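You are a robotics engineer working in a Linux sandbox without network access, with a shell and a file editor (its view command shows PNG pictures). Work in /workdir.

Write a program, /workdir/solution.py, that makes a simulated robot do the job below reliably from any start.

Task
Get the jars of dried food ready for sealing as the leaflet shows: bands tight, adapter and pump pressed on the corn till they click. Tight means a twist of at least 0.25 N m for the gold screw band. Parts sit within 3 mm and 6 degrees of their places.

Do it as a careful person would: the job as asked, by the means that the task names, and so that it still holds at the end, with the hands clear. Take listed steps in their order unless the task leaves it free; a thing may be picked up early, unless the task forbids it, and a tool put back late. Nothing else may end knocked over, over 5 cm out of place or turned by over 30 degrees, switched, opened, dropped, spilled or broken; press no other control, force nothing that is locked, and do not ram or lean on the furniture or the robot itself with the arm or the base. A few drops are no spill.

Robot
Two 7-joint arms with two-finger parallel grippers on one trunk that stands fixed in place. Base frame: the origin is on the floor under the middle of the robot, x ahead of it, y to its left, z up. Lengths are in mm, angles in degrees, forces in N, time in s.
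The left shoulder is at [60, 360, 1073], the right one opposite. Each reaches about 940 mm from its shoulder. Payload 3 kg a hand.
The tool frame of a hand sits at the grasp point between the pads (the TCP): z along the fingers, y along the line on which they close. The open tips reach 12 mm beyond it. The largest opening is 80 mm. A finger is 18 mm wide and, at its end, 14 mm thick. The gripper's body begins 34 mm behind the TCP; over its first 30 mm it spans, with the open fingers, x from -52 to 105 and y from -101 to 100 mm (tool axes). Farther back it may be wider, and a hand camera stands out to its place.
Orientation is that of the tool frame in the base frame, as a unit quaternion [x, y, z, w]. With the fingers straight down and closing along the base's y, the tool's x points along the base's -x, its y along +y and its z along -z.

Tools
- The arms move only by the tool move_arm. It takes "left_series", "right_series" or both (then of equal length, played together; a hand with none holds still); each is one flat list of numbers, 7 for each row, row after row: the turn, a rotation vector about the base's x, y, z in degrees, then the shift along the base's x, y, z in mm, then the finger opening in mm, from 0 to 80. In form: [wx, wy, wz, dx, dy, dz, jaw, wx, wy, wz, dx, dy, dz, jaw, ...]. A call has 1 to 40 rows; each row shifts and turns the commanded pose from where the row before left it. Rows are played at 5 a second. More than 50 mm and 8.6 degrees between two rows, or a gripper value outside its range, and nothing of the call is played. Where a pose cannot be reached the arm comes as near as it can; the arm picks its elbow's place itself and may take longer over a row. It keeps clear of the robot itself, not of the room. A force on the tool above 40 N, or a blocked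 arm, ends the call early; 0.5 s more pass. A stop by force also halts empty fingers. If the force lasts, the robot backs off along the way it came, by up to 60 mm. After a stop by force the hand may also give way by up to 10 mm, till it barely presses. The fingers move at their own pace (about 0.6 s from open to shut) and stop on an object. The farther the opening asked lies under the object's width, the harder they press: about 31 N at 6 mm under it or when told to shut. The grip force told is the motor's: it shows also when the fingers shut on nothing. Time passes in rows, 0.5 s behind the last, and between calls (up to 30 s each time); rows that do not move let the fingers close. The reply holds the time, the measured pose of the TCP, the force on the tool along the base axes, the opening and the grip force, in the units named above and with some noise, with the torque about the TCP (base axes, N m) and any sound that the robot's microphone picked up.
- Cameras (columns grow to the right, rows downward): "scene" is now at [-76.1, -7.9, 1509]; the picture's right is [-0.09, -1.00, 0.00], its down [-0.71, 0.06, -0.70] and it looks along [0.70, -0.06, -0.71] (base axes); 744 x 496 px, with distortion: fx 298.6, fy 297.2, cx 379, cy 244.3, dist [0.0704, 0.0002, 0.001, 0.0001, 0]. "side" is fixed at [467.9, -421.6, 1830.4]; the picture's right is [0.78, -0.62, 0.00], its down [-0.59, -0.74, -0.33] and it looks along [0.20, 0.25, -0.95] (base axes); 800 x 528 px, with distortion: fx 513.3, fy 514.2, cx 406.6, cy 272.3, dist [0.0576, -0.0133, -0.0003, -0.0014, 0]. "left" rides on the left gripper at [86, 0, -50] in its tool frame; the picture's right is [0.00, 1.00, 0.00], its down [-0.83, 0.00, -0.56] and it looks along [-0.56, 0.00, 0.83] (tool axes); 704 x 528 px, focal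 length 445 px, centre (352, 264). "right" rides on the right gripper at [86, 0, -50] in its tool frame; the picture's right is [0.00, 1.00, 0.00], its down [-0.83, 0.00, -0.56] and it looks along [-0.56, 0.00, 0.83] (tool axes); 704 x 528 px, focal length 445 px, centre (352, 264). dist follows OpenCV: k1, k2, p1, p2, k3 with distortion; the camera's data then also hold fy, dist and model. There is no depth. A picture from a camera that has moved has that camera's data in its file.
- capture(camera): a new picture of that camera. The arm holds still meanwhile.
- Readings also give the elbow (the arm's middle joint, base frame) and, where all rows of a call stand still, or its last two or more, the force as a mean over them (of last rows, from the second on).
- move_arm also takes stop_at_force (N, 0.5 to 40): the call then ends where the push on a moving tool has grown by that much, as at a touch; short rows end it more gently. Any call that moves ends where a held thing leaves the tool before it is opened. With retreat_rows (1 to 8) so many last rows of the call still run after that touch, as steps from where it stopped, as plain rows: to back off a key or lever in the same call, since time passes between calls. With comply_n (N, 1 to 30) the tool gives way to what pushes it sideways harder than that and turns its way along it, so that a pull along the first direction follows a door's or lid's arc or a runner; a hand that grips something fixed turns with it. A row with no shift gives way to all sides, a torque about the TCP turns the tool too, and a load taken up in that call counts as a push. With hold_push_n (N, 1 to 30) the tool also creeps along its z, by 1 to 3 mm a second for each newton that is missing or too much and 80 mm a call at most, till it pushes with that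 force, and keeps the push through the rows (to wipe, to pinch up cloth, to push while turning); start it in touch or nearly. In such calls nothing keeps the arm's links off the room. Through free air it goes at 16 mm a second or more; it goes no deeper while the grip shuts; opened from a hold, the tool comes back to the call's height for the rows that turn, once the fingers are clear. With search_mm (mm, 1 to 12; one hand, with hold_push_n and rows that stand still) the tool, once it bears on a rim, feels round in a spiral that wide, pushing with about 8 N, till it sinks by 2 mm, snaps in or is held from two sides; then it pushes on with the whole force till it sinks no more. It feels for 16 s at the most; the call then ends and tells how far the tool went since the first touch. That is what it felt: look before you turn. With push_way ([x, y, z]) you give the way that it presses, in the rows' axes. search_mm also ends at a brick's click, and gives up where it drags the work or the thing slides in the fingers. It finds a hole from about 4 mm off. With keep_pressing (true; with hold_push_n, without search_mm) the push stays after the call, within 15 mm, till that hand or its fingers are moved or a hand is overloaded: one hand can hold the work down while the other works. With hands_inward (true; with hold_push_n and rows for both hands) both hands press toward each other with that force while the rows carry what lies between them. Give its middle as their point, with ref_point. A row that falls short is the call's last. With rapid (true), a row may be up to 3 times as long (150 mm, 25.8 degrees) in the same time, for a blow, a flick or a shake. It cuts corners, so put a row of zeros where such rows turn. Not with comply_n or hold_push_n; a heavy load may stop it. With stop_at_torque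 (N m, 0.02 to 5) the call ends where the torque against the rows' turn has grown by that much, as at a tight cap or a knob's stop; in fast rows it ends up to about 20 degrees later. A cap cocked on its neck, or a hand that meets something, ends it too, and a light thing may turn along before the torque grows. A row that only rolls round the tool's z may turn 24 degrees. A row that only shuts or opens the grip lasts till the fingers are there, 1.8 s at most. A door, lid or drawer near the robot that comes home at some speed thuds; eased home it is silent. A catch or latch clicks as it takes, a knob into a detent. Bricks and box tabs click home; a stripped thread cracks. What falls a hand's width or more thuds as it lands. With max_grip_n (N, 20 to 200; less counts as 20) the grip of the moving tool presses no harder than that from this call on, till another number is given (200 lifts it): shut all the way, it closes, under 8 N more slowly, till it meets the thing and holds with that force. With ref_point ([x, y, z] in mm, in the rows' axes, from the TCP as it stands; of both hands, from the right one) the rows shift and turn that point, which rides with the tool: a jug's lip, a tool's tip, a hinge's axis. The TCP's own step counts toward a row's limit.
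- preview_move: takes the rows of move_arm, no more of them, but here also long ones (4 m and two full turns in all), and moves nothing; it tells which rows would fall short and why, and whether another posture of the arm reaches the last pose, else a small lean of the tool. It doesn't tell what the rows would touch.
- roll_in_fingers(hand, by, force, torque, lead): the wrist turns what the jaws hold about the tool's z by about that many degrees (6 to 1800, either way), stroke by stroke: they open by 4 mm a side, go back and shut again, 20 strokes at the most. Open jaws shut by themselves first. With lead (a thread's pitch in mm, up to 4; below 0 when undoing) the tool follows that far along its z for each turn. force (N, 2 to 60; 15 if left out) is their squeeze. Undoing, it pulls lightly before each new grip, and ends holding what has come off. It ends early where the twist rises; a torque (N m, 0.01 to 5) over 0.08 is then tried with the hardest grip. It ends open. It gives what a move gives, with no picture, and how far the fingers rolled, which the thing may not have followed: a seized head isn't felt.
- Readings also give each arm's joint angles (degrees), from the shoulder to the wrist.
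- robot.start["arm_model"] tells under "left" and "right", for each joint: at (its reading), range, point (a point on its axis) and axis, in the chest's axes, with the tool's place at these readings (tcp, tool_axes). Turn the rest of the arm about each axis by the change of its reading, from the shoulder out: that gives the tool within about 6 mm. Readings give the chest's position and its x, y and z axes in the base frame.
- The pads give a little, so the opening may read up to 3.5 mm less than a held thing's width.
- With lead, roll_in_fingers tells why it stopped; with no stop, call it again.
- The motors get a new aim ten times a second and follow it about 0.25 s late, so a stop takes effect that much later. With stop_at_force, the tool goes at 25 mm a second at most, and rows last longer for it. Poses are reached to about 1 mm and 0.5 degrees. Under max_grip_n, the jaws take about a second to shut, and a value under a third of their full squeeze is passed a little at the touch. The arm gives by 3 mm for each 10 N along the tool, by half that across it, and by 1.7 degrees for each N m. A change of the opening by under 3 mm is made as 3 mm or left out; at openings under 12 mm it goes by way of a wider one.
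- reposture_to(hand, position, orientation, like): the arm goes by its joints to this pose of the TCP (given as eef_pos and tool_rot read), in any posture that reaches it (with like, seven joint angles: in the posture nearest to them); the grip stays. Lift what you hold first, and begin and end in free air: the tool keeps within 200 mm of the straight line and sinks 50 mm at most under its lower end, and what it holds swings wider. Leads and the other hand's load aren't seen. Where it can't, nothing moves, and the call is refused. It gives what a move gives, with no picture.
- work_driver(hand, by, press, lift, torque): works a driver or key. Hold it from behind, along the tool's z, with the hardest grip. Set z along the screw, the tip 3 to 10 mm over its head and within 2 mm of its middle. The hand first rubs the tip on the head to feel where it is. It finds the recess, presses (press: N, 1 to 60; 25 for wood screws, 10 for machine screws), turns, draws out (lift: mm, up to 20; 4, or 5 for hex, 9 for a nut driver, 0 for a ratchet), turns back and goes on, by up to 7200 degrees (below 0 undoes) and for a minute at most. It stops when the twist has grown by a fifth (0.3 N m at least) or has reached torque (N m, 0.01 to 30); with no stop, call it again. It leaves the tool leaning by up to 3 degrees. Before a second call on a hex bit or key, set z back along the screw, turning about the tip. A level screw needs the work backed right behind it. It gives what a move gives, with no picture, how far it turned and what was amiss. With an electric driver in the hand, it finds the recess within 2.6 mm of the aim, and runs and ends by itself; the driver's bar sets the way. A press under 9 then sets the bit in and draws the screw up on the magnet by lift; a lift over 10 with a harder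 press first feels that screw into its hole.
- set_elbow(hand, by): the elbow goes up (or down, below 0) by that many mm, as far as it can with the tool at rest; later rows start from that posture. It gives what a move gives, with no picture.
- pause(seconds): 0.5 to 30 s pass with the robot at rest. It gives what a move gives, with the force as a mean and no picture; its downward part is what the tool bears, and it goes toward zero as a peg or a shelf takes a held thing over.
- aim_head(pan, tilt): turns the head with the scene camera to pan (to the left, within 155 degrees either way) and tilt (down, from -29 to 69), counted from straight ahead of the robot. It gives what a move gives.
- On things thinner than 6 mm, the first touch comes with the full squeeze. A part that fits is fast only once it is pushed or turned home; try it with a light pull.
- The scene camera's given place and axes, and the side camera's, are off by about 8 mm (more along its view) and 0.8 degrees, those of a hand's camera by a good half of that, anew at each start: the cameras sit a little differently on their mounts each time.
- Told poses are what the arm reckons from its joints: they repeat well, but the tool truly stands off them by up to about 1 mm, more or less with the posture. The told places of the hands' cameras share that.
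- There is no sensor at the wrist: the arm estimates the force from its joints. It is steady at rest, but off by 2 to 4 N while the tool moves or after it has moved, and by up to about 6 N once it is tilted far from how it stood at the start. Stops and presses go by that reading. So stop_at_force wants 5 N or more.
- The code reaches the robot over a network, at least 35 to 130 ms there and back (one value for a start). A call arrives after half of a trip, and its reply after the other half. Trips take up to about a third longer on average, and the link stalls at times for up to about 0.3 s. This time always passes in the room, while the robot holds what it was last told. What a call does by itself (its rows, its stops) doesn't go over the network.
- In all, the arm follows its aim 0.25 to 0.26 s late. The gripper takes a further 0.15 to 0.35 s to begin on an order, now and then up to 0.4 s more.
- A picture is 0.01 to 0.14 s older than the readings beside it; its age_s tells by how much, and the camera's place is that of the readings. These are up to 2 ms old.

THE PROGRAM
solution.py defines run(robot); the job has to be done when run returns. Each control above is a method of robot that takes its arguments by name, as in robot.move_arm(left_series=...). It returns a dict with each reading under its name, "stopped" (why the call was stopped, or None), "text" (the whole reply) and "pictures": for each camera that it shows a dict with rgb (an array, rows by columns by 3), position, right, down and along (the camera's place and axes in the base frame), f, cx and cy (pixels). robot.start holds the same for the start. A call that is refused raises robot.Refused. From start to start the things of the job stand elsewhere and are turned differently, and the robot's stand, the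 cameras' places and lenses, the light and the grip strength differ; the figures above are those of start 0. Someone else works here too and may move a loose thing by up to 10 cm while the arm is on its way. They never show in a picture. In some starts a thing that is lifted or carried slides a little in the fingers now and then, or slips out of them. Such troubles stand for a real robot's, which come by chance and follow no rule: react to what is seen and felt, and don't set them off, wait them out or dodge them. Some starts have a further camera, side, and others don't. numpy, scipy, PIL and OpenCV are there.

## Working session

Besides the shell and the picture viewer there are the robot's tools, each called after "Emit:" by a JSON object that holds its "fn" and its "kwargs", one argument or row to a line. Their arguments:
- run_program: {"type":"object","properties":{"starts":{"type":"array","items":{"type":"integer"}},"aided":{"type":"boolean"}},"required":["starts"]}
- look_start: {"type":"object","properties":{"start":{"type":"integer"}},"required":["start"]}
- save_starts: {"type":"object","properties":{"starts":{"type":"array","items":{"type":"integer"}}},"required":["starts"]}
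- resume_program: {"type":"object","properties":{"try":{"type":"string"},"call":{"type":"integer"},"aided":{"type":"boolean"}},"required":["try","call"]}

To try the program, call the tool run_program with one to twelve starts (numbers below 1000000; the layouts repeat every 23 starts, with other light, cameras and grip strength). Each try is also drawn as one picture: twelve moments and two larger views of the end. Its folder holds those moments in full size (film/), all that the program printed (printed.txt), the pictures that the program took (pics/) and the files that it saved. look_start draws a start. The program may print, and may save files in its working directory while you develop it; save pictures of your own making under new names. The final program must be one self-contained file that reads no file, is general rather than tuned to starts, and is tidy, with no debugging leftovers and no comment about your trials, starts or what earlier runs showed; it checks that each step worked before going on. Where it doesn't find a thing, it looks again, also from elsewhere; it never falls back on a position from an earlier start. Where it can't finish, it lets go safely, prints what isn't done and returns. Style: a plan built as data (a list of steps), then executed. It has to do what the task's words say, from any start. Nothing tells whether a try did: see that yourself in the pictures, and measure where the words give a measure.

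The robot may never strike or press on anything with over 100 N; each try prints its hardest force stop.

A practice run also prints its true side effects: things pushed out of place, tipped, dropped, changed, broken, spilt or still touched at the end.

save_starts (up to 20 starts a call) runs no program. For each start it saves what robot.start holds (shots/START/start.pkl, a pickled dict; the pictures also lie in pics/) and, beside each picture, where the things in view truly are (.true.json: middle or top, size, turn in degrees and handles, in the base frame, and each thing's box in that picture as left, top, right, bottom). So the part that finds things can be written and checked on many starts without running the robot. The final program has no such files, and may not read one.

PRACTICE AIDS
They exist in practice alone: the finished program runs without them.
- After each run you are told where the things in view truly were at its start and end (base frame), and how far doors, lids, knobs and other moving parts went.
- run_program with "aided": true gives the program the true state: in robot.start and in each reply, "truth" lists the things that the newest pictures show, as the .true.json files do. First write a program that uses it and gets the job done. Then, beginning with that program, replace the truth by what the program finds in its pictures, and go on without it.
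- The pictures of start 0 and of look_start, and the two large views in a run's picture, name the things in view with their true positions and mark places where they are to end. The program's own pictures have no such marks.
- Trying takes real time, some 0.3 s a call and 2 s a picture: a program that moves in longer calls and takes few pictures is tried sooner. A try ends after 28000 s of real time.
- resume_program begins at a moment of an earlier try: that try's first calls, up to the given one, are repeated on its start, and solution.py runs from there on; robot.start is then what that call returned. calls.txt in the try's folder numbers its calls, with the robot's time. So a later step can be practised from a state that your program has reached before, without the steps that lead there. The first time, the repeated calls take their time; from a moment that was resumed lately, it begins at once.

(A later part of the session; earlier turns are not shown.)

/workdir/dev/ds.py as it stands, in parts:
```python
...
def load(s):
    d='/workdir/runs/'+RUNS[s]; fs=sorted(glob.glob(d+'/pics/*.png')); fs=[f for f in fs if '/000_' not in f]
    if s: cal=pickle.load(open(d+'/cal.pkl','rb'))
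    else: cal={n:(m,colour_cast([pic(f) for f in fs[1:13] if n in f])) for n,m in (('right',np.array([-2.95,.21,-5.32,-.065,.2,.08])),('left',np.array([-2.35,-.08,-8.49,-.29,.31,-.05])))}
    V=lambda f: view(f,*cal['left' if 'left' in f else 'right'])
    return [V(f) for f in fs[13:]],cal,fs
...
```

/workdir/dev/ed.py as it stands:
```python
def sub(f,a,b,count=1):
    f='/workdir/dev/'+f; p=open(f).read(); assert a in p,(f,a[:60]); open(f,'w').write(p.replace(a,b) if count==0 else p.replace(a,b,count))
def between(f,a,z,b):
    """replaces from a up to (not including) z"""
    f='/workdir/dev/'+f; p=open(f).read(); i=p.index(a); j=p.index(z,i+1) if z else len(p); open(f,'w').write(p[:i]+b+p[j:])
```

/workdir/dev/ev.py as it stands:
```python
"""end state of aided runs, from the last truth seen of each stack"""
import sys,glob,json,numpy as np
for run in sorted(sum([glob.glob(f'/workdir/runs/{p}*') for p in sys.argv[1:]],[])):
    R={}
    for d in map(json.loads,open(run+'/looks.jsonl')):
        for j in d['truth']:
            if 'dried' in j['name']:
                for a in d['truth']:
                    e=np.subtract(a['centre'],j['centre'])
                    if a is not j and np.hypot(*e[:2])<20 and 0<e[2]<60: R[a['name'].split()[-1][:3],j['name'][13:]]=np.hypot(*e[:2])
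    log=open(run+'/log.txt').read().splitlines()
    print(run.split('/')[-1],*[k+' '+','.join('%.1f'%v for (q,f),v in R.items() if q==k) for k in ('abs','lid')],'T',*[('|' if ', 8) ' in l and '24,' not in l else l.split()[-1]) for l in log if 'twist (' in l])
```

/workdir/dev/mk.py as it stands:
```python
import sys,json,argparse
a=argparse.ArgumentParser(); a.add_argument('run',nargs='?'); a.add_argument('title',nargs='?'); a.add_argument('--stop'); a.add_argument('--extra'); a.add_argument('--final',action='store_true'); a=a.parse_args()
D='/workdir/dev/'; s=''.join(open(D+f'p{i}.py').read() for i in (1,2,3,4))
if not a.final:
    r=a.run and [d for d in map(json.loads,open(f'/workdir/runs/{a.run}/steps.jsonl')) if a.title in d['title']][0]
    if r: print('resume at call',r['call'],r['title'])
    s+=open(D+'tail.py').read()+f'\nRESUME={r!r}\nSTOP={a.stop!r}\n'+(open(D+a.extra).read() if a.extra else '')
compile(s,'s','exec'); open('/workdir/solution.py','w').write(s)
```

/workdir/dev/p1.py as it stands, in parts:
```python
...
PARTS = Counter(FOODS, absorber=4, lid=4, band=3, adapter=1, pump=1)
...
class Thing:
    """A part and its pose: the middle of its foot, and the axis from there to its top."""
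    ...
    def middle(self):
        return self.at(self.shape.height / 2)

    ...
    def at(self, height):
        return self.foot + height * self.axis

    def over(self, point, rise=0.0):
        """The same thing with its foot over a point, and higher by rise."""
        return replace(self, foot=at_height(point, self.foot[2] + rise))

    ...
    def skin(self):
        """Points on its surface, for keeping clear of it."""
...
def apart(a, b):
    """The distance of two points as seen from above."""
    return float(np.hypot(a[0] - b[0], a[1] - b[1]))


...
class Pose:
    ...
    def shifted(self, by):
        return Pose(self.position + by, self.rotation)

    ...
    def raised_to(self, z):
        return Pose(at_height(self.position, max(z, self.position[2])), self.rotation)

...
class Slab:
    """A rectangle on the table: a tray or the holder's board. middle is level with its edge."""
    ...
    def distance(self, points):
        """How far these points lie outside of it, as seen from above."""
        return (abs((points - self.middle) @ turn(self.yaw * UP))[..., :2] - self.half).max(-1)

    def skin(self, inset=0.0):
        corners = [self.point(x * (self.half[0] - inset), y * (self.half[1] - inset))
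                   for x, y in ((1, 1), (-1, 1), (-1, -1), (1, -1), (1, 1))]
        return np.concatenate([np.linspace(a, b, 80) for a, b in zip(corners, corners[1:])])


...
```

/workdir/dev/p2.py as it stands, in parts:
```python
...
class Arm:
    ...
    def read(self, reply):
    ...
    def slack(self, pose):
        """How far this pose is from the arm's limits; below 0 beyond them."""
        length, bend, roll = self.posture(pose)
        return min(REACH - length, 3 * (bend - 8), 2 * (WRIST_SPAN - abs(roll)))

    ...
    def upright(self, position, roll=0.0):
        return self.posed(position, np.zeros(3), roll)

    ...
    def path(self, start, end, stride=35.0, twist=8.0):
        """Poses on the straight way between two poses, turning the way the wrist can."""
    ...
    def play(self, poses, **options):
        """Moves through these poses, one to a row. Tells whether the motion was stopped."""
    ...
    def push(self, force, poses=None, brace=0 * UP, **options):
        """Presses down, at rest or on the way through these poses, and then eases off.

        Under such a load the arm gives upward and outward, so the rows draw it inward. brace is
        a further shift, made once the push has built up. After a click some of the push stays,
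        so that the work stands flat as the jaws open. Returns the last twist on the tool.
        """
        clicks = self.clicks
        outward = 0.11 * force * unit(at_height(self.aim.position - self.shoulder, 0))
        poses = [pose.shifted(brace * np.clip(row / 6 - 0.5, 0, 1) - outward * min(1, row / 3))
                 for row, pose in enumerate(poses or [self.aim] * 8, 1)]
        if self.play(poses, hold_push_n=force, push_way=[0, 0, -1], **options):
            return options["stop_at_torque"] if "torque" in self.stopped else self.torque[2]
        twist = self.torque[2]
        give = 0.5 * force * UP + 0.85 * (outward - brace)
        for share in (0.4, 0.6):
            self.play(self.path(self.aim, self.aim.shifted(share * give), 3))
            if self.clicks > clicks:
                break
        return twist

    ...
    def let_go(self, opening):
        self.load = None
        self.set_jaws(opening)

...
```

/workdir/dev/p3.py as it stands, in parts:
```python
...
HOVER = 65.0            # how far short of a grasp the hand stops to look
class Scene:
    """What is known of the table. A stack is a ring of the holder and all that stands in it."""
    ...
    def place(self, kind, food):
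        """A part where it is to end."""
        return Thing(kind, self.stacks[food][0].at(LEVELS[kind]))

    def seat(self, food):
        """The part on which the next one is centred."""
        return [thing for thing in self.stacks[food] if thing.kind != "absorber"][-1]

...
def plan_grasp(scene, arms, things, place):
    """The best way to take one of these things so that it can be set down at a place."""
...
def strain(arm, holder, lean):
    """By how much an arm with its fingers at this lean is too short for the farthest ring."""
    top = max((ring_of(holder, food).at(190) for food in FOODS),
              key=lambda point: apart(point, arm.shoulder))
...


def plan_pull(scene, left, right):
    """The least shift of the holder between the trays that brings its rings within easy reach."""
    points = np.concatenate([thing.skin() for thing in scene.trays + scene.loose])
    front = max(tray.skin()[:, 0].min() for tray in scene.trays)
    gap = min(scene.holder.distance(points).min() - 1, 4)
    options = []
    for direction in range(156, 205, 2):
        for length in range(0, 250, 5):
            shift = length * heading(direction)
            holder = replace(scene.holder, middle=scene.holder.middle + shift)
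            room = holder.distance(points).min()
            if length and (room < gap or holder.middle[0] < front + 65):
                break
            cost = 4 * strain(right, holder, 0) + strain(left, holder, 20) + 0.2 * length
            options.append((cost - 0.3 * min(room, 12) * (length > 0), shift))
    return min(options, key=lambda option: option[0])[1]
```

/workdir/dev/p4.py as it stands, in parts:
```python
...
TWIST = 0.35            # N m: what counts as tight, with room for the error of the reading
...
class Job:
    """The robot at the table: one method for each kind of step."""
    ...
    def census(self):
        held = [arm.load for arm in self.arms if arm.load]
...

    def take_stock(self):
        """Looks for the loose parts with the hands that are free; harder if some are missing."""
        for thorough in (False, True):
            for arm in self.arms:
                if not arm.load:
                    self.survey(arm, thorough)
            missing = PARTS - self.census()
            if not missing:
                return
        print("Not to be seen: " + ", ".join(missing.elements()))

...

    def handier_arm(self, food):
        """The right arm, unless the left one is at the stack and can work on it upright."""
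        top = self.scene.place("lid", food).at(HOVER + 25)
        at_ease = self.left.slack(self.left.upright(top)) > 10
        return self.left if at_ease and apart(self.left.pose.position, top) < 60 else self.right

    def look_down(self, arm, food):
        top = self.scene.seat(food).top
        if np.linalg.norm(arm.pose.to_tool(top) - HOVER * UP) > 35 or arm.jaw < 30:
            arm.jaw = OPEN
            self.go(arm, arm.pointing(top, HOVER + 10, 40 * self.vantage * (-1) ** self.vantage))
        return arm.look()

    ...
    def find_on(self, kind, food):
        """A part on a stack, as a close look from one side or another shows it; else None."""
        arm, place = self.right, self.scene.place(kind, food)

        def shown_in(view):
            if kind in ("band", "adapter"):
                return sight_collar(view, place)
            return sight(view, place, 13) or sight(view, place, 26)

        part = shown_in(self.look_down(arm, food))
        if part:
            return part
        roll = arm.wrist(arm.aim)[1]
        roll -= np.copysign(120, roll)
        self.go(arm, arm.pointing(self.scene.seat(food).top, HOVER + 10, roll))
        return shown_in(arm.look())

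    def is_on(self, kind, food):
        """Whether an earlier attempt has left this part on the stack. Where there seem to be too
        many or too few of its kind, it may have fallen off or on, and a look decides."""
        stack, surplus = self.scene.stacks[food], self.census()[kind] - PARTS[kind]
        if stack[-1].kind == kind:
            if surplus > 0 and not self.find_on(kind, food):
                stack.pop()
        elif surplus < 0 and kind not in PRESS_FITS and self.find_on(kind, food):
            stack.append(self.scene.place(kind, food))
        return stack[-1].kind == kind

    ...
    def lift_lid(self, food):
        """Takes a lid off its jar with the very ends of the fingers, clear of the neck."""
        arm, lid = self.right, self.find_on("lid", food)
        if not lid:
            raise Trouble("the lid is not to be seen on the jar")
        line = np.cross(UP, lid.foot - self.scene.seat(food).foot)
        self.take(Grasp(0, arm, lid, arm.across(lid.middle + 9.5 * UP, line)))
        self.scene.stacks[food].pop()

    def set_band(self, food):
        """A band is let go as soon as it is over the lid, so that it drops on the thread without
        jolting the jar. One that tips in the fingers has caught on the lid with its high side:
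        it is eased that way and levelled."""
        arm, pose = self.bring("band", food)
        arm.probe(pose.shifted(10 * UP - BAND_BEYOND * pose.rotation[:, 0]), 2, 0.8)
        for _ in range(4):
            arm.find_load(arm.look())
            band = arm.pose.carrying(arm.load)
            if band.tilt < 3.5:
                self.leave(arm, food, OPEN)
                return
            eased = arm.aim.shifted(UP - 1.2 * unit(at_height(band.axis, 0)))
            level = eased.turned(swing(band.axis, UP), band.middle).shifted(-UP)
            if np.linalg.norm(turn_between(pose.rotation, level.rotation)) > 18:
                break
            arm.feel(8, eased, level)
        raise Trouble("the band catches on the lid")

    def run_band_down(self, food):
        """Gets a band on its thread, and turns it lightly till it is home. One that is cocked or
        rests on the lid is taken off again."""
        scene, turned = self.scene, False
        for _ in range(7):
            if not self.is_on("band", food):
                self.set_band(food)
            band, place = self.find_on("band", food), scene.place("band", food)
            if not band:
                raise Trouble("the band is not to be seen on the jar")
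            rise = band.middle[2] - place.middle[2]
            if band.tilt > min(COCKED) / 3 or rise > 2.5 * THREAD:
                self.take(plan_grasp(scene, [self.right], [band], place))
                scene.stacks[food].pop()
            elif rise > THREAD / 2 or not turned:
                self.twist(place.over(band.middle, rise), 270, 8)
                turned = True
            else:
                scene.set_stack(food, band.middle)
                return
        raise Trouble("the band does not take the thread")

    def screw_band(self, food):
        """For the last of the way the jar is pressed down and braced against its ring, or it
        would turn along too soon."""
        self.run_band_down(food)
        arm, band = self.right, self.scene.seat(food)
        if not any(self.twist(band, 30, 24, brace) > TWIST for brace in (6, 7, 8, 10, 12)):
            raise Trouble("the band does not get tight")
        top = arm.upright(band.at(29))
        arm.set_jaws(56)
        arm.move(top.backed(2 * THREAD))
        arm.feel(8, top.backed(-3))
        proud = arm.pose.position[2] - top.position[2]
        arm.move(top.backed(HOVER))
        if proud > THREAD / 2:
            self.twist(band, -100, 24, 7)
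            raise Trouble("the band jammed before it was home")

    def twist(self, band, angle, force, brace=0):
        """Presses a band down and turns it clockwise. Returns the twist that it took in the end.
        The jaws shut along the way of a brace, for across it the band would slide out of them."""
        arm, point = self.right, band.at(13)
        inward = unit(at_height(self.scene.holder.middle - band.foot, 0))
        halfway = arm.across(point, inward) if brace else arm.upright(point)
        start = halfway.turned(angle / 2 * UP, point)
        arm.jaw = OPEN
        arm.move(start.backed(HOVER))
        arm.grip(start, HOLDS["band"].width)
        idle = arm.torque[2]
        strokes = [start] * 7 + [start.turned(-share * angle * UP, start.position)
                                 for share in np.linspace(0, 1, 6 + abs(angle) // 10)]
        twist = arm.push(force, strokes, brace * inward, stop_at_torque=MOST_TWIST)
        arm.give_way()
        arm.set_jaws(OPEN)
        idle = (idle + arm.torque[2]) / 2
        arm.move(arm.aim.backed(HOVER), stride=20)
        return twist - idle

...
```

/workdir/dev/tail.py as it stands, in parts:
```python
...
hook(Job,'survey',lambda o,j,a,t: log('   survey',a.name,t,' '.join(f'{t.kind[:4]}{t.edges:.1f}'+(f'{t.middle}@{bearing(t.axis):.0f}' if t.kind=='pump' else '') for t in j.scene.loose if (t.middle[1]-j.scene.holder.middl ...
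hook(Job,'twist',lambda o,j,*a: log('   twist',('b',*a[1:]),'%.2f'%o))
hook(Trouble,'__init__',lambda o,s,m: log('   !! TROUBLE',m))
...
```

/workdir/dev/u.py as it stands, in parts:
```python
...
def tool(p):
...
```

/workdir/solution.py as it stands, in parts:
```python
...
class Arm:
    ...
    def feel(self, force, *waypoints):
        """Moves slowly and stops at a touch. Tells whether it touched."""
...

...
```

```bash
cd /workdir/dev; cat > /tmp/e3.py <<'EOF'
import sys; sys.path.insert(0,'/workdir/dev')
from ed import *
sub('p2.py','''        a further shift, made once the push has built up. After a click some of the push stays,
        so that the work stands flat as the jaws open. Returns the last twist on the tool.
''','''        a further shift, made once the push has built up. After a click the jaws open while some
        of the push still holds the work flat. Returns the last twist on the tool.
''')
sub('p2.py','''        for share in (0.4, 0.6):
            self.play(self.path(self.aim, self.aim.shifted(share * give), 3))
            if self.clicks > clicks:
                break
''','''        self.play(self.path(self.aim, self.aim.shifted(0.4 * give), 3))
        if self.clicks > clicks:
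            self.let_go(self.width + 11)
        self.play(self.path(self.aim, self.aim.shifted(0.6 * give), 3))
''')
between('p4.py','    def handier_arm(self, food):','    def look_down(','''    def handier_arm(self, food):
        """The right arm, unless it is too short to work upright on a stack, or the left one is
        there already and can do it."""
        top = self.scene.place("lid", food).at(HOVER + 25)
        left, right = (arm.slack(arm.upright(top)) for arm in self.arms)
        is_there = left > 10 and apart(self.left.pose.position, top) < 60
        return self.left if is_there or right < min(left, 0) else self.right

''')
sub('p4.py','''        arm, place = self.right, self.scene.place(kind, food)

        def shown_in''','''        arm, place = self.handier_arm(food), self.scene.place(kind, food)

        def shown_in''')
sub('p4.py','''        stack, surplus = self.scene.stacks[food], self.census()[kind] - PARTS[kind]
        if stack[-1].kind == kind:
''','''        stack, surplus = self.scene.stacks[food], self.census()[kind] - PARTS[kind]
        if any(arm.load for arm in self.arms):
            return False
        if stack[-1].kind == kind:
''')
sub('p4.py','''        arm, lid = self.right, self.find_on("lid", food)
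''','''        lid, arm = self.find_on("lid", food), self.handier_arm(food)
''')
sub('p4.py','''            rise = band.middle[2] - place.middle[2]
''','''            arm, rise = self.handier_arm(food), band.middle[2] - place.middle[2]
''')
sub('p4.py','plan_grasp(scene, [self.right], [band], place)','plan_grasp(scene, [arm], [band], place)')
sub('p4.py','self.twist(place.over(band.middle, rise), 270, 8)','self.twist(arm, place.over(band.middle, rise), 270, 8)')
sub('p4.py','''        arm, band = self.right, self.scene.seat(food)
        if not any(self.twist(band, 30, 24, brace) > TWIST for brace in (6, 7, 8, 10, 12)):''','''        arm, band = self.handier_arm(food), self.scene.seat(food)
        if not any(self.twist(arm, band, 30, 24, brace) > TWIST for brace in (6, 7, 8, 10, 12)):''')
sub('p4.py','self.twist(band, -100, 24, 7)','self.twist(arm, band, -100, 24, 7)')
sub('p4.py','def twist(self, band, angle, force, brace=0):','def twist(self, arm, band, angle, force, brace=0):')
sub('p4.py','        arm, point = self.right, band.at(13)\n','        point = band.at(13)\n')
sub('tail.py',"('b',*a[1:])","(a[0].name[0],*a[2:])")
sub('p3.py','''    for direction in range(156, 205, 2):
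        for length''','''    for direction in range(156, 205, 2):
        narrowest = gap
        for length''')
sub('p3.py','''            if length and (room < gap or holder.middle[0] < front + 65):
                break
            cost = 4 * strain(right, holder, 0) + strain(left, holder, 20) + 0.2 * length
''','''            narrowest = min(narrowest, room)
            if length and (room < gap - 3 or holder.middle[0] < front + 65):
                break
            cost = (4 * strain(right, holder, 0) + strain(left, holder, 20) + 0.2 * length
                    + 15 * (gap - narrowest))
''')
EOF
python /tmp/e3.py; cat > x16.py <<'EOF'

plan_pull=lambda *a: np.zeros(3) if SPY.start['clock']<0 else _pp(*a)
def _pp(scene,left,right):
    return np.array([-25.,-8,0]) if abs(scene.holder.middle[1]-35)<5 else _plan_pull(scene,left,right)
def _handier(self,food):
    top=self.scene.place("lid",food).at(HOVER+25)
    return self.left if self.left.slack(self.left.upright(top))>10 else self.right
EOF
python - <<'EOF'
s='''
_plan_pull=plan_pull
def plan_pull(scene,left,right):
    o=_plan_pull(scene,left,right)
    return np.array([-25.,-8,0]) if abs(scene.holder.middle[1]-35)<5 else o
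def _handier(self,food):
    top=self.scene.place("lid",food).at(HOVER+25)
    return self.left if self.left.slack(self.left.upright(top))>10 else self.right
Job.handier_arm=_handier
'''
open('/workdir/dev/x16.py','w').write(s)
EOF
cd ..; python - <<'EOF'
import json,glob,sys,numpy as np
np.set_printoptions(precision=0,suppress=True)
src=''.join(open(f'/workdir/dev/p{i}.py').read() for i in (1,2,3))
exec(src)
class A(Arm):
    def __init__(s,name):
        s.side=1 if name=='left' else -1; s.shoulder=np.array([60.,360*s.side,1073.])
L,Rr=A('left'),A('right')
T=lambda t: t and Thing(t[0],np.array(t[1]),np.array(t[2])); S=lambda s: s and Slab(np.array(s[0]),s[1],tuple(s[2]))
for f in sorted(glob.glob('/workdir/runs/07[37]*/steps.jsonl')+glob.glob('/workdir/runs/0[56][069]*/steps.jsonl')):
    d=[d for d in map(json.loads,open(f)) if 'bring the holder' in d['title']]
    if not d: continue
    d=d[0]['state']; sc=Scene(); sc.holder=S(d['holder']); sc.trays=[S(t) for t in d['trays']]; sc.loose=[T(t) for t in d['loose']]
    old=[l for l in open(f[:-11]+'log.txt') if '   pull' in l][0]; old=np.array(old.split('[')[1].split(']')[0].split(),float); new=plan_pull(sc,L,Rr)
    if np.linalg.norm(new-old)>3: print(f.split('/')[-2],old,new)
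EOF
python dev/mk.py --extra x16.py
```

```text
(no output)
```

```bash
cd /workdir; cat > /tmp/pp.py <<'EOF'
import json,glob,sys,numpy as np
np.set_printoptions(precision=1,suppress=True,linewidth=200)
src=''.join(open(f'/workdir/dev/p{i}.py').read() for i in (1,2,3))
exec(src)
class A(Arm):
    def __init__(s,name):
        s.side=1 if name=='left' else -1; s.shoulder=np.array([60.,360*s.side,1073.])
L,Rr=A('left'),A('right')
T=lambda t: t and Thing(t[0],np.array(t[1]),np.array(t[2])); S=lambda s: s and Slab(np.array(s[0]),s[1],tuple(s[2]))
for f in ['077_start32','073_start32','074_start32']:
    d=[d for d in map(json.loads,open(f'/workdir/runs/{f}/steps.jsonl')) if 'bring the holder' in d['title']][0]['state']
    sc=Scene(); sc.holder=S(d['holder']); sc.trays=[S(t) for t in d['trays']]; sc.loose=[T(t) for t in d['loose']]
    print(f,plan_pull(sc,L,Rr),[t.half for t in sc.trays],sc.holder.half)
    for l in (0,30,60,90):
        h=replace(sc.holder,middle=sc.holder.middle+[-l,0,0])
        print('  ',l,sorted((round(float(h.distance(t.skin()).min()),1),getattr(t,'kind','tray'),str(t.middle)) for t in sc.trays+sc.loose)[:3])
EOF
python /tmp/pp.py
```

```text
077_start32 [-34.   -8.5   0. ] [(166.0, 155.0), (166.0, 155.0)] (118.0, 115.0)
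   0 [(11.1, 'tray', '[ 678.  -271.4  751. ]'), (14.9, 'tray', '[706.  340.6 751. ]'), (31.9, 'corn', '[605.2 238.1 793.4]')]
   30 [(8.2, 'lid', '[560.7 155.5 741.5]'), (11.8, 'tray', '[ 678.  -271.4  751. ]'), (14.4, 'tray', '[706.  340.6 751. ]')]
   60 [(-19.4, 'lid', '[560.7 155.5 741.5]'), (12.6, 'tray', '[ 678.  -271.4  751. ]'), (13.7, 'tray', '[706.  340.6 751. ]')]
   90 [(-33.2, 'lid', '[560.7 155.5 741.5]'), (13.4, 'tray', '[ 678.  -271.4  751. ]'), (14.5, 'tray', '[706.  340.6 751. ]')]
073_start32 [-23.5  -8.6   0. ] [(166.0, 155.0), (166.0, 155.0)] (118.0, 115.0)
   0 [(11.0, 'tray', '[ 678.  -271.5  751. ]'), (14.9, 'tray', '[706.  340.5 751. ]'), (28.2, 'lid', '[571.3 161.  753.5]')]
   30 [(-1.4, 'lid', '[571.3 161.  753.5]'), (11.8, 'tray', '[ 678.  -271.5  751. ]'), (14.3, 'tray', '[706.  340.5 751. ]')]
   60 [(-22.2, 'lid', '[571.3 161.  753.5]'), (12.5, 'tray', '[ 678.  -271.5  751. ]'), (13.7, 'tray', '[706.  340.5 751. ]')]
   90 [(-32.7, 'lid', '[571.3 161.  753.5]'), (13.3, 'tray', '[ 678.  -271.5  751. ]'), (14.5, 'tray', '[706.  340.5 751. ]')]
074_start32 [-90.   0.   0.] [(166.0, 155.0), (166.0, 155.0)] (118.0, 115.0)
   0 [(11.1, 'tray', '[ 678.  -271.4  751. ]'), (14.6, 'tray', '[706.  340.6 751. ]'), (31.9, 'corn', '[604.8 238.5 793.4]')]
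   30 [(12.0, 'tray', '[ 678.  -271.4  751. ]'), (14.2, 'tray', '[706.  340.6 751. ]'), (33.1, 'corn', '[604.8 238.5 793.4]')]
   60 [(12.9, 'tray', '[ 678.  -271.4  751. ]'), (13.8, 'tray', '[706.  340.6 751. ]'), (38.2, 'corn', '[604.8 238.5 793.4]')]
   90 [(13.7, 'tray', '[ 678.  -271.4  751. ]'), (14.2, 'tray', '[706.  340.6 751. ]'), (38.6, 'adapter', '[ 780.3 -183.4  769.9]')]
```

```bash
cd /workdir; grep -h "survey" runs/077_start32/log.txt | head -3 | cut -c1-220; sed -n '/^def find_parts/,/^def [a-z_]*(.*holder/p' dev/p1.py | head -60; python - <<'EOF'
import json,glob,collections,numpy as np
P=collections.Counter(dict(corn=1,peas=1,carrots=1,beets=1,absorber=4,lid=4,band=3,adapter=1,pump=1,stand=1)); n=0
for f in sorted(glob.glob('/workdir/runs/0[4-7]*/steps.jsonl')):
    d=[d for d in map(json.loads,open(f)) if 'bring the holder' in d['title']]
    if not d: continue
    n+=1; L=d[0]['state']['loose']; c=collections.Counter(t[0] for t in L)
    if c-P: print(f.split('/')[-2],dict(c-P),end='; ')
print(n)
EOF
```

```text
   survey left False stan1.2 abso1.2 abso1.1 pump1.1[845.4 366.3 764.6]@-85 beet1.2 abso1.0 peas1.1 carr1.1 corn1.1 abso1.1 lid0.7
   survey right False adap1.1 lid1.1 lid1.0 lid1.1 lid1.1 band1.0 band1.0 band1.0
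   survey left False stan1.2 pump1.1[845.1 365.8 764.6]@-85
def find_parts(views, kinds, floors):
    """The parts that these pictures show. Of two in one place, the one seen more often counts."""
    sightings = [[thing for kind in kinds for thing in find(view, kind, floors)] for view in views]

    def support(thing):
        return thing.score + sum(
            max([other.score - 1.5 for other in seen if other.kind == thing.kind
                 and np.linalg.norm(other.foot - thing.foot) < 4], default=0)
            for seen in sightings)

    kept = []
    for thing in sorted(sum(sightings, []), key=support, reverse=True):
        if not any(thing.overlaps(other) for other in kept):
            kept.append(right_way_round(views, thing))
    return kept


def find_holder(view):
    """Where the colours of the holder's four rings match best, and how well: 1 at best."""
    step = 4
    feet = grid(np.arange(400, 1050, step), np.arange(-500, 450, step), TABLE + BOARD)
    maps = {food: colour_match(view, SHAPES[food + " ring"], feet, UP).astype(np.float32)
            for food in FOODS}
    found = []
    for yaw in range(0, 360, 2):
        match = 0
        for food in FOODS:
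            x, y, _ = ring_of(Slab(np.zeros(3), yaw), food).foot / step
            match = match + cv2.warpAffine(maps[food], np.array([[1, 0, -y], [0, 1, -x]]),
                                           feet.shape[1::-1]) / len(FOODS)
        match = cv2.GaussianBlur(match, (0, 0), 0.6)
        found.append((Slab(feet.reshape(-1, 3)[match.argmax()], yaw), float(match.max())))
    return max(found, key=lambda entry: entry[1])


def rings_in(view, holder, reach, rise):
045_start17 {'absorber': 1}; 049_start32 {'lid': 1}; 069_start32 {'lid': 1}; 072_start32 {'lid': 1}; 073_start32 {'lid': 1}; 077_start32 {'lid': 1}; 118
```

```bash
cd /workdir; grep -h "   survey" runs/0[4-7]*/log.txt | grep -o "\b\(lid\|band\|abso\|adap\)[0-9]\.[0-9]" | sort | uniq -c | tr '\n' ' '; sed -n '/^def find(/,/^def find_parts/p' dev/p1.py; grep -n "survey left" -B9 runs/077_start32/log.txt | grep LOOK | head -4; ls runs/077_start32/pics | head -40 | tr '\n' ' '
```

```text
      2 abso0.7       7 abso0.8      41 abso0.9     161 abso1.0     329 abso1.1      97 abso1.2      11 adap1.0     177 adap1.1      11 adap1.2       1 band0.7      93 band0.9     438 band1.0      20 band1.1       4 lid0.7       1 lid0.8       4 lid0.9     201 lid1.0     441 lid1.1 def find(view, kind, floors, most=8):
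    """What looks like this kind of part and rests on one of these floor points."""
    shape = SHAPES[kind]
    guesses = []
    for height, axis in resting_poses(kind):
        middles = floors + height * UP
        middles = middles[(sample(view.clear, view.project(middles)) > 0)
                          & (unit(view.place - middles)[:, 2] > 0.3)]
        feet = middles - axis * shape.height / 2
        if kind == "pump":
            feet = feet[sample(view.mask("teal"), view.project(feet + 58 * axis))
                        + abs(axis[2]) > 0]
        match = colour_match(view, shape, feet, axis) if len(feet) else np.zeros(1)
        for _ in range(most):
            best = match.argmax()
            if match[best] < 0.4:
                break
            gaps = np.linalg.norm(feet - feet[best], axis=1)
            level_with_it = (gaps < 0.6 * shape.radius) & (match > match[best] - 0.04)
            guesses.append(Thing(kind, feet[level_with_it].mean(0), axis, colour=match[best]))
            match[gaps < 1.3 * shape.radius] = 0
    guesses = sorted(guesses, key=lambda guess: -guess.colour)[:2 * most]
    things = [fit(view, slide_to_edges(view, guess, 8)) for guess in guesses]
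    return [thing for thing in things if thing.edges > 0.7 and thing.colour > 0.45]


def find_parts(views, kinds, floors):
38- #31 LOOK left
40- #33 LOOK left
42- #35 LOOK left
44- #37 LOOK left
000_left.json 000_left.png 000_right.json 000_right.png 000_scene.json 000_scene.png 000_side.json 000_side.png 004_right.json 004_right.png 008_right.json 008_right.png 010_right.json 010_right.png 013_right.json 013_right.png 015_right.json 015_right.png 018_right.json 018_right.png 020_right.json 020_right.png 025_left.json 025_left.png 027_left.json 027_left.png 030_left.json 030_left.png 032_left.json 032_left.png 035_left.json 035_left.png 037_left.json 037_left.png 040_left.json 040_left.png 042_left.json 042_left.png 045_left.json 045_left.png 
```

```bash
cd /workdir; python - <<'EOF'
import json,numpy as np
from PIL import Image, ImageDraw
out=Image.new('RGB',(880,220))
for i,n in enumerate((40,42,45,47)):
    import glob
    fs=sorted(glob.glob('runs/077_start32/pics/0[45]*_left.json'))
    f=fs[i]; c=json.load(open(f)); im=Image.open(f[:-4]+'png').convert('RGB')
    c=c.get('camera',c)
    g=lambda *k:np.array([c[x] for x in k if x in c][0],float)
    q=np.array([560.7,155.5,742])-g('position'); u=352+445*(q@g('right'))/(q@g('along')); v=264+445*(q@g('down'))/(q@g('along'))
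    d=ImageDraw.Draw(im); d.ellipse((u-3,v-3,u+3,v+3),outline='red')
    out.paste(im.crop((int(u-110),int(v-110),int(u+110),int(v+110))),(220*i,0))
out.save('dev/ph.png')
EOF
```

```text
(no output)
```

View /workdir/dev/ph.png

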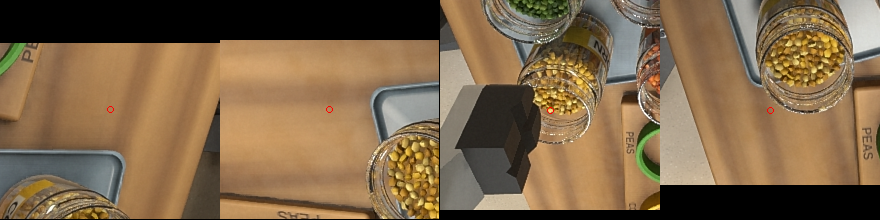

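```bash
cd /workdir/dev; cp bak057/p3.py /tmp/p3old.py; cat > /tmp/e4.py <<'EOF'
import sys; sys.path.insert(0,'/workdir/dev')
from ed import *
sub('p3.py','''        narrowest = gap
''','')
sub('p3.py','''            narrowest = min(narrowest, room)
            if length and (room < gap - 3 or holder.middle[0] < front + 65):
                break
            cost = (4 * strain(right, holder, 0) + strain(left, holder, 20) + 0.2 * length
                    + 15 * (gap - narrowest))
''','''            if length and (room < gap or holder.middle[0] < front + 65):
                break
            cost = 4 * strain(right, holder, 0) + strain(left, holder, 20) + 0.2 * length
''')
sub('p4.py','''        """Looks for the loose parts with the hands that are free; harder if some are missing."""
''','''        """Looks for the loose parts with the hands that are free; harder if some are missing.
        Where there seem to be too many of a kind, the indistinct ones do not count."""
''')
sub('p4.py','''            missing = PARTS - self.census()
''','''            surplus = (self.census() - PARTS).keys() & PARTS
            self.scene.loose = [thing for thing in self.scene.loose
                                if thing.edges > 0.85 or thing.kind not in surplus]
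            missing = PARTS - self.census()
''')
EOF
python /tmp/e4.py; diff p3.py /tmp/p3old.py; cd ..; python dev/mk.py --extra x16.py; grep -n "edges: \|colour: " dev/p1.py
```

```text
127:    edges: float = 0.0      # how well its edges matched the picture: about 1 at best
128:    colour: float = 0.0     # how well its colours did
```

Emit:
{"fn": "run_program", "kwargs": {
  "starts": [32,20,46,54],
  "aided": true
}}

```text
start 32: the program ran to its end; ended at 905 s after 465 calls; force stops 0; side effects: none; picture: runs/078_start32/film.png
truly, at the start (base frame, mm): jar holder middle [729.0, 35.0, 758.0], turned -100.0 degrees; jar of dried corn middle [604.0, 238.0, 793.0], turned -89.0 degrees; oxygen absorber middle [596.0, 462.0, 752.0], turned 77.0 degrees; gold jar lid middle [574.0, -177.0, 758.0], turned -88.0 degrees; jar of dried peas middle [614.0, 339.0, 793.0], turned -98.0 degrees; oxygen absorber middle [665.0, 428.0, 752.0], turned 136.0 degrees; gold jar lid middle [577.0, -277.0, 758.0], turned -88.0 degrees; jar of dried carrots middle [708.0, 240.0, 793.0], turned -89.0 degrees; oxygen absorber middle [737.0, 475.0, 752.0], turned 97.0 degrees; gold jar lid middle [678.0, -173.0, 758.0], turned -88.0 degrees; jar of dried beets middle [705.0, 340.0, 793.0], turned -89.0 degrees; oxygen absorber middle [829.0, 431.0, 752.0], turned 153.0 degrees; gold jar lid middle [681.0, -273.0, 758.0], turned -88.0 degrees; gold screw band middle [581.0, -377.0, 753.0], turned -88.0 degrees; gold screw band middle [685.0, -373.0, 753.0], turned -88.0 degrees; gold screw band middle [783.0, -310.0, 753.0], turned -46.0 degrees
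truly, at the end (base frame, mm): jar holder middle [704.0, 27.0, 758.0], turned -99.0 degrees; jar of dried corn middle [641.0, -21.0, 808.0], turned -128.0 degrees; oxygen absorber middle [640.0, -22.0, 835.0], turned 107.0 degrees; gold jar lid middle [772.0, 74.0, 857.0], turned -118.0 degrees; jar of dried peas middle [658.0, 93.0, 808.0], turned 126.0 degrees; oxygen absorber middle [658.0, 94.0, 835.0], turned 100.0 degrees; gold jar lid middle [641.0, -20.0, 857.0], turned -88.0 degrees; jar of dried carrots middle [772.0, 74.0, 808.0], turned 146.0 degrees; oxygen absorber middle [754.0, -40.0, 835.0], turned 74.0 degrees; gold jar lid middle [754.0, -39.0, 857.0], turned 151.0 degrees; jar of dried beets middle [754.0, -39.0, 808.0], turned 129.0 degrees; oxygen absorber middle [773.0, 69.0, 835.0], turned 108.0 degrees; gold jar lid middle [658.0, 93.0, 857.0], turned -115.0 degrees; gold screw band middle [754.0, -39.0, 852.0], turned -55.0 degrees; gold screw band middle [772.0, 74.0, 852.0], turned 115.0 degrees; gold screw band middle [658.0, 93.0, 852.0], turned 22.0 degrees
stand the beets in the holder: the left arm fell short
stand the beets in the holder: the left arm fell short
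The jars are ready for sealing.

start 20: the program ran to its end; ended at 1282 s after 572 calls; force stops 0; side effects: none; picture: runs/078_start20/film.png
truly, at the start (base frame, mm): jar holder middle [712.0, -120.0, 758.0], turned -7.0 degrees; jar of dried corn middle [535.0, 71.0, 793.0], turned -109.0 degrees; oxygen absorber middle [530.0, 290.0, 752.0], turned -90.0 degrees; gold jar lid middle [541.0, -325.0, 758.0], turned -90.0 degrees; jar of dried peas middle [533.0, 200.0, 793.0], turned -46.0 degrees; oxygen absorber middle [588.0, 311.0, 752.0], turned 167.0 degrees; gold jar lid middle [541.0, -425.0, 758.0], turned -90.0 degrees; jar of dried carrots middle [645.0, 85.0, 793.0], turned -90.0 degrees; oxygen absorber middle [722.0, 218.0, 752.0], turned 169.0 degrees; gold jar lid middle [645.0, -325.0, 758.0], turned -90.0 degrees; jar of dried beets middle [645.0, 185.0, 793.0], turned -90.0 degrees; oxygen absorber middle [742.0, 301.0, 752.0], turned -116.0 degrees; gold jar lid middle [645.0, -425.0, 758.0], turned -90.0 degrees; gold screw band middle [541.0, -525.0, 753.0], turned -90.0 degrees; gold screw band middle [645.0, -525.0, 753.0], turned -90.0 degrees; gold screw band middle [746.0, -451.0, 753.0], turned -139.0 degrees
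truly, at the end (base frame, mm): jar holder middle [673.0, -119.0, 758.0], turned -7.0 degrees; jar of dried corn middle [723.0, -181.0, 808.0], turned -120.0 degrees; oxygen absorber middle [622.0, -51.0, 835.0], turned -128.0 degrees; gold jar lid middle [738.0, -67.0, 857.0], turned -124.0 degrees; jar of dried peas middle [610.0, -165.0, 808.0], turned 129.0 degrees; oxygen absorber middle [738.0, -66.0, 835.0], turned -178.0 degrees; gold jar lid middle [723.0, -181.0, 857.0], turned -81.0 degrees; jar of dried carrots middle [623.0, -51.0, 808.0], turned -128.0 degrees; oxygen absorber middle [610.0, -165.0, 835.0], turned 108.0 degrees; gold jar lid middle [623.0, -51.0, 857.0], turned 164.0 degrees; jar of dried beets middle [737.0, -67.0, 808.0], turned 154.0 degrees; oxygen absorber middle [723.0, -180.0, 835.0], turned 113.0 degrees; gold jar lid middle [610.0, -165.0, 857.0], turned -161.0 degrees; gold screw band middle [737.0, -67.0, 852.0], turned -41.0 degrees; gold screw band middle [623.0, -51.0, 852.0], turned -53.0 degrees; gold screw band middle [610.0, -165.0, 852.0], turned -126.0 degrees
stand the peas in the holder: the peas is not to be seen where it was
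stand the peas in the holder: the peas slipped out of the fingers
The jars are ready for sealing.

start 46: the program ran to its end; ended at 812 s after 412 calls; force stops 0; side effects: none; picture: runs/078_start46/film.png
truly, at the start (base frame, mm): jar holder middle [724.0, -129.0, 758.0], turned -1.0 degrees; jar of dried corn middle [591.0, 85.0, 793.0], turned -90.0 degrees; oxygen absorber middle [580.0, 290.0, 752.0], turned -90.0 degrees; gold jar lid middle [591.0, -325.0, 758.0], turned -90.0 degrees; jar of dried peas middle [571.0, 185.0, 793.0], turned -165.0 degrees; oxygen absorber middle [668.0, 317.0, 752.0], turned -152.0 degrees; gold jar lid middle [591.0, -425.0, 758.0], turned -90.0 degrees; jar of dried carrots middle [695.0, 85.0, 793.0], turned -90.0 degrees; oxygen absorber middle [770.0, 214.0, 752.0], turned 8.0 degrees; gold jar lid middle [695.0, -325.0, 758.0], turned -90.0 degrees; jar of dried beets middle [695.0, 185.0, 793.0], turned -90.0 degrees; oxygen absorber middle [884.0, 197.0, 748.0], turned -153.0 degrees; gold jar lid middle [695.0, -425.0, 758.0], turned -90.0 degrees; gold screw band middle [591.0, -525.0, 753.0], turned -90.0 degrees; gold screw band middle [695.0, -525.0, 753.0], turned -90.0 degrees; gold screw band middle [801.0, -437.0, 753.0], turned -80.0 degrees
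truly, at the end (base frame, mm): jar holder middle [680.0, -110.0, 758.0], turned -2.0 degrees; jar of dried corn middle [735.0, -167.0, 808.0], turned -80.0 degrees; oxygen absorber middle [735.0, -167.0, 835.0], turned 101.0 degrees; gold jar lid middle [740.0, -53.0, 857.0], turned -122.0 degrees; jar of dried peas middle [620.0, -161.0, 808.0], turned 104.0 degrees; oxygen absorber middle [625.0, -49.0, 835.0], turned -138.0 degrees; gold jar lid middle [735.0, -168.0, 857.0], turned -81.0 degrees; jar of dried carrots middle [625.0, -48.0, 808.0], turned -127.0 degrees; oxygen absorber middle [620.0, -161.0, 835.0], turned 56.0 degrees; gold jar lid middle [625.0, -48.0, 857.0], turned 172.0 degrees; jar of dried beets middle [740.0, -53.0, 808.0], turned 167.0 degrees; oxygen absorber middle [739.0, -52.0, 835.0], turned 94.0 degrees; gold jar lid middle [620.0, -162.0, 857.0], turned -114.0 degrees; gold screw band middle [740.0, -53.0, 852.0], turned -37.0 degrees; gold screw band middle [620.0, -161.0, 852.0], turned -47.0 degrees; gold screw band middle [625.0, -48.0, 852.0], turned -22.0 degrees
The jars are ready for sealing.

start 54: the program ran to its end; ended at 1078 s after 519 calls; force stops 0; side effects: none; picture: runs/078_start54/film.png
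truly, at the start (base frame, mm): jar holder middle [693.0, -29.0, 758.0], turned -92.0 degrees; jar of dried corn middle [541.0, 185.0, 793.0], turned -90.0 degrees; oxygen absorber middle [526.0, 411.0, 752.0], turned -61.0 degrees; gold jar lid middle [521.0, -227.0, 758.0], turned -89.0 degrees; jar of dried peas middle [541.0, 285.0, 793.0], turned -90.0 degrees; oxygen absorber middle [617.0, 404.0, 752.0], turned -12.0 degrees; gold jar lid middle [522.0, -327.0, 758.0], turned -89.0 degrees; jar of dried carrots middle [645.0, 185.0, 793.0], turned -90.0 degrees; oxygen absorber middle [676.0, 370.0, 752.0], turned 167.0 degrees; gold jar lid middle [625.0, -226.0, 758.0], turned -89.0 degrees; jar of dried beets middle [645.0, 285.0, 793.0], turned -90.0 degrees; oxygen absorber middle [771.0, 380.0, 752.0], turned -63.0 degrees; gold jar lid middle [626.0, -326.0, 758.0], turned -89.0 degrees; gold screw band middle [523.0, -427.0, 753.0], turned -89.0 degrees; gold screw band middle [627.0, -426.0, 753.0], turned -89.0 degrees; gold screw band middle [715.0, -387.0, 753.0], turned -83.0 degrees
truly, at the end (base frame, mm): jar holder middle [685.0, -36.0, 758.0], turned -92.0 degrees; jar of dried corn middle [629.0, -91.0, 808.0], turned -160.0 degrees; oxygen absorber middle [742.0, -95.0, 835.0], turned 127.0 degrees; gold jar lid middle [743.0, -96.0, 857.0], turned -123.0 degrees; jar of dried peas middle [634.0, 22.0, 808.0], turned -134.0 degrees; oxygen absorber middle [629.0, -92.0, 835.0], turned 26.0 degrees; gold jar lid middle [629.0, -92.0, 857.0], turned -69.0 degrees; jar of dried carrots middle [749.0, 18.0, 808.0], turned 156.0 degrees; oxygen absorber middle [633.0, 23.0, 835.0], turned 143.0 degrees; gold jar lid middle [749.0, 18.0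, 857.0], turned -104.0 degrees; jar of dried beets middle [743.0, -96.0, 808.0], turned 78.0 degrees; oxygen absorber middle [749.0, 18.0, 835.0], turned -136.0 degrees; gold jar lid middle [634.0, 22.0, 857.0], turned -111.0 degrees; gold screw band middle [743.0, -96.0, 852.0], turned -49.0 degrees; gold screw band middle [749.0, 18.0, 852.0], turned 51.0 degrees; gold screw band middle [634.0, 22.0, 852.0], turned -2.0 degrees
bring the holder within reach: the jaws shut to 0 mm instead of 42 mm
The jars are ready for sealing.
```

```bash
cd /workdir; python dev/ev.py 078; python dev/dy.py 077 078 | cut -c1-200; grep -n "== screw a band on the carrots" -A62 runs/078_start32/log.txt | grep -v "LOOK" | cut -c1-150 | sed -n '8,60p'
```

```text
078_start20 abs 0.0,1.0,1.0,1.4 lid 0.0,0.0,0.0,1.0 T | 0.23 0.23 0.52 | 0.38 | 0.48
078_start32 abs 1.0,1.4,5.1,1.0 lid 0.0,1.0,0.0,0.0 T | 0.42 | 0.46 | 0.22 0.62
078_start46 abs 0.0,0.0,1.0,1.4 lid 1.0,1.0,0.0,0.0 T | 0.39 | 0.73 | 0.47
078_start54 abs 1.4,1.0,0.0,1.4 lid 0.0,1.0,0.0,0.0 T | 0.68 | 0.58 | 0.49
adapterP20 8 rms 0.8 yaw>1: 0
adapterP20 adapterP25 5 rms 0.9 yaw>1: 0
bandP24 40 rms 1.0 yaw>1: 0
bandP8 40 rms 0.9 yaw>1: 1 1.0,y-2,j0:077_49#342
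bandT 20 rms 0.6 yaw>1: 0
lidT 43 rms 0.5 yaw>1: 0
none 2748 rms 0.2 yaw>1: 0 4.2,y0,j1:078_32#338 2.2,y-1,j1:077_125#373
pumpP12 2 rms 0.0 yaw>1: 0
pumpP20 5 rms 0.6 yaw>1: 0
pumpP20 pumpP25 4 rms 0.7 yaw>1: 0
pumpT 8 rms 0.0 yaw>1: 0
pumpT pumpP12 4 rms 0.0 yaw>1: 0
pumpT pumpP20 2 rms 0.7 yaw>1: 0
pumpT pumpP20 pumpP25 2 rms 1.0 yaw>1: 0
480- #327 656s r move2 max_grip_n=200 [ 685.4 -371.3  762.1] F [0 0 1] Tz -0.07 w 71.0 j3 -5 ey -340 
481- #328 662s r move27 [754.8  65.  937.8] F [ 0 -1  0] Tz -0.08 w 71.0 j3 24 ey -233 
483-   load [ 0.7 -0.4  8.3] pitch 10.5 band [756.4  66.4 929.2] tilt 0.4@24 e0.86 c0.80 err [-1.6  0.4  1.2]
484-   sight lid [770.2  76.  857.2] tilt 0.0@-76 e0.91 c0.83 err [-1.8 -0.   0.2] moved [-2.4  0.1 -0. ]
485-   sight lid [770.2  76.  857.2] tilt 0.0@-76 e0.91 c0.83 err [-1.8 -0.   0.2] moved [-2.4  0.1 -0. ]
486- #330 664s r move4 [768.8  73.9 882.5] F [-1  0  0] Tz 0.02 w 71.0 j3 23 ey -218 
487- #331 665s r move3 stop_at_force=6 [768.8  74.2 875.5] F [0 0 1] Tz -0.05 w 70.7 j3 23 ey -218 row 3 (right): TOUCH as was asked; the command
488- #332 666s r move2 [767.8  74.5 877.9] F [-1 -1  1] Tz -0.10 w 70.7 j3 23 ey -215 
489- #333 667s r move2 stop_at_force=6 [768.8  74.5 874.4] F [-1 -2  6] Tz -0.15 w 70.7 j3 22 ey -214 
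490- #334 668s r move2 [767.4  73.8 874.4] F [ 1 -1  4] Tz -0.12 w 70.7 j3 23 ey -217 
491- #335 669s r move2 stop_at_force=6 [767.7  73.8 868.9] F [-1 -1  2] Tz -0.15 w 70.7 j3 23 ey -217 
493-   load [ 6.1 -1.1  8.2] pitch 6.4 band [773.6  78.5 861.4] tilt 3.9@-146 e0.58 c0.06 err [2.6 3.5 1.4]
494- #337 670s r move2 stop_at_force=8 [769.3  73.3 866.5] F [ 1 -2 -2] Tz -0.14 w 70.2 j3 13 ey -191 
496-   load [ 1.7 -0.7  9.1] pitch 7.8 band [771.4  75.1 857.2] tilt 1.1@60 e0.63 c0.08 err [-1.6  0.1  0.2]
497- #339 672s r move2 [769.1  73.5 866.4] F [-1 -1 -1] Tz -0.12 w 80.1 j3 13 ey -191 
498- #340 674s r move4 [762.   71.1 932.5] F [-1  0  2] Tz -0.25 w 80.1 j3 15 ey -202 
499- #341 680s r move26 [ 529.  -411.1 1040.5] F [-1  0  0] Tz -0.19 w 80.1 j3 -5 ey -367 
500- #342 684s l move16 [770.9  75.  934.7] F [0 1 1] Tz 0.20 w 80.1 j3 14 ey 274 
502-   band band [771.7  74.6 856.3] tilt 0.0@-51 e0.84 c0.11 err [ 0.7 -0.4  0.3]
503- #344 688s l move17 [772.4  73.1 926.7] F [ 1 -3  2] Tz 0.19 w 80.1 j3 -7 ey 238 
504- #345 692s l move15 stop_at_force=8 [772.2  74.4 860.8] F [-1 -2  2] Tz 0.08 w 80.1 j3 -7 ey 232 
505- #346 694s l move2 max_grip_n=200 [772.1  74.4 860.8] F [-1 -1  2] Tz 0.16 w 72.0 j3 -7 ey 231 
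506- #347 694s l move2 max_grip_n=200 [772.1  74.4 860.8] F [-1 -1  2] Tz 0.16 w 72.0 j3 -7 ey 231 
507- #348 703s l move40 hold_push_n=8 stop_at_torque=0.75 [771.5  74.8 855.9] F [0 1 8] Tz 0.27 w 72.0 j3 34 ey 308 
508- #349 704s l move1 [771.5  74.8 855.9] F [-1  0  5] Tz 0.29 w 72.0 j3 34 ey 308 
509- #350 704s l move1 [771.5  74.8 855.9] F [0 0 2] Tz 0.27 w 72.0 j3 34 ey 308 
510- #351 706s l move2 [771.5  74.8 855.9] F [0 0 1] Tz 0.28 w 80.1 j3 34 ey 308 
511- #352 707s l move4 [770.9  74.5 920.7] F [ 0 -2  0] Tz 0.23 w 80.1 j3 36 ey 310 
512-   twist ('l', 270, 8) 0.05
514-   band band [771.6  75.4 851.5] tilt 0.0@162 e0.79 c0.11 err [ 0.6  0.4 -0.5]
515- #354 712s l move21 [771.4  75.4 920.4] F [ 1 -1  0] Tz 0.18 w 80.1 j3 10 ey 267 
516- #355 716s l move15 stop_at_force=8 [771.3  75.4 855.4] F [ 0 -1  0] Tz 0.33 w 80.1 j3 9 ey 265 
517- #356 718s l move2 max_grip_n=200 [771.3  75.3 855.4] F [ 0 -1  0] Tz 0.33 w 71.2 j3 9 ey 263 
518- #357 719s l move2 max_grip_n=200 [771.3  75.3 855.4] F [ 0 -1  0] Tz 0.33 w 71.2 j3 9 ey 263 
519- #358 722s l move16 hold_push_n=24 stop_at_torque=0.75 [771.1  73.7 855.6] F [ 8  1 23] Tz 0.72 w 71.2 j3 14 ey 274 
520- #359 723s l move2 [771.5  73.8 855.5] F [ 6  1 18] Tz 0.60 w 71.2 j3 14 ey 274 
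521- #360 724s l move3 [771.9  73.9 855.4] F [ 1 -1  9] Tz 0.35 w 71.2 j3 14 ey 273 
522- #361 726s l move2 [771.8  74.  855.3] F [0 0 0] Tz 0.18 w 80.1 j3 14 ey 274 
523- #362 727s l move4 [769.4  75.  915.1] F [ 0 -1  0] Tz 0.20 w 80.1 j3 15 ey 277 
524-   twist ('l', 30, 24, 6) 0.46
525- #363 729s l move2 [769.5  75.  914.9] F [ 1  0 -1] Tz 0.17 w 55.9 j3 15 ey 277 
526- #364 730s l move1 [771.9  74.7 880.8] F [-3  2  1] Tz 0.22 w 55.9 j3 14 ey 274 
527- #365 731s l move3 stop_at_force=8 [772.2  75.  872.6] F [-1  0  8] Tz 0.21 w 56.2 j3 14 ey 273 
528- #366 732s l move2 [771.   76.4 933.1] F [ 0 -2  1] Tz 0.08 w 55.9 j3 15 ey 276 
529-== screw a band on the beets (call 366)
530-   grasp 31 ('right', array([ 579.3, -376.5,  752.9]), 'lean 0 roll 87')
531- #367 738s l move16 [ 529.7  467.7 1039.7] F [ 0 -1  1] Tz 0.15 w 55.9 j3 2 ey 365 
532- #368 741s r move15 [ 578.5 -375.2  823.5] F [0 0 0] Tz -0.05 w 80.1 j3 -2 ey -360 
534-   sight band [ 579.4 -375.8  751.8] tilt 0.9@-14 e0.94 c1.00 err [-1.6  1.2 -1.2] moved [ 0.1  0.6 -1.1]
```

```bash
cd /workdir/dev; cat > /tmp/e5.py <<'EOF'
import sys; sys.path.insert(0,'/workdir/dev')
from ed import *
sub('p4.py','''            arm.feel(8, eased, level)
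''','''            arm.feel(8, eased, level.raised_to(pose.position[2] + 9))
''')
EOF
python /tmp/e5.py; grep -n "def raised_to" -A4 p1.py; cd ..; python dev/mk.py --final; cp solution.py dev/final_079.py; mkdir -p dev/bak079; cp dev/p[1-4].py dev/bak079/; awk 'length>100' solution.py | wc -l; wc -l solution.py; python -c "
import ast,re
s=open('solution.py').read(); t=ast.parse(s)
names=[n.name for n in ast.walk(t) if isinstance(n,(ast.FunctionDef,ast.ClassDef))]+[x.id for n in t.body if isinstance(n,ast.Assign) for x in ast.walk(n.targets[0]) if isinstance(x,ast.Name)]
print([n for n in names if len(re.findall(r'\b'+n+r'\b',s))<2])"
```

```text
239:    def raised_to(self, z):
240-        return Pose(at_height(self.position, max(z, self.position[2])), self.rotation)
241-
242-    def turned(self, rotation_vector, pivot):
243-        change = turn(rotation_vector)
0
1871 solution.py
[]
```

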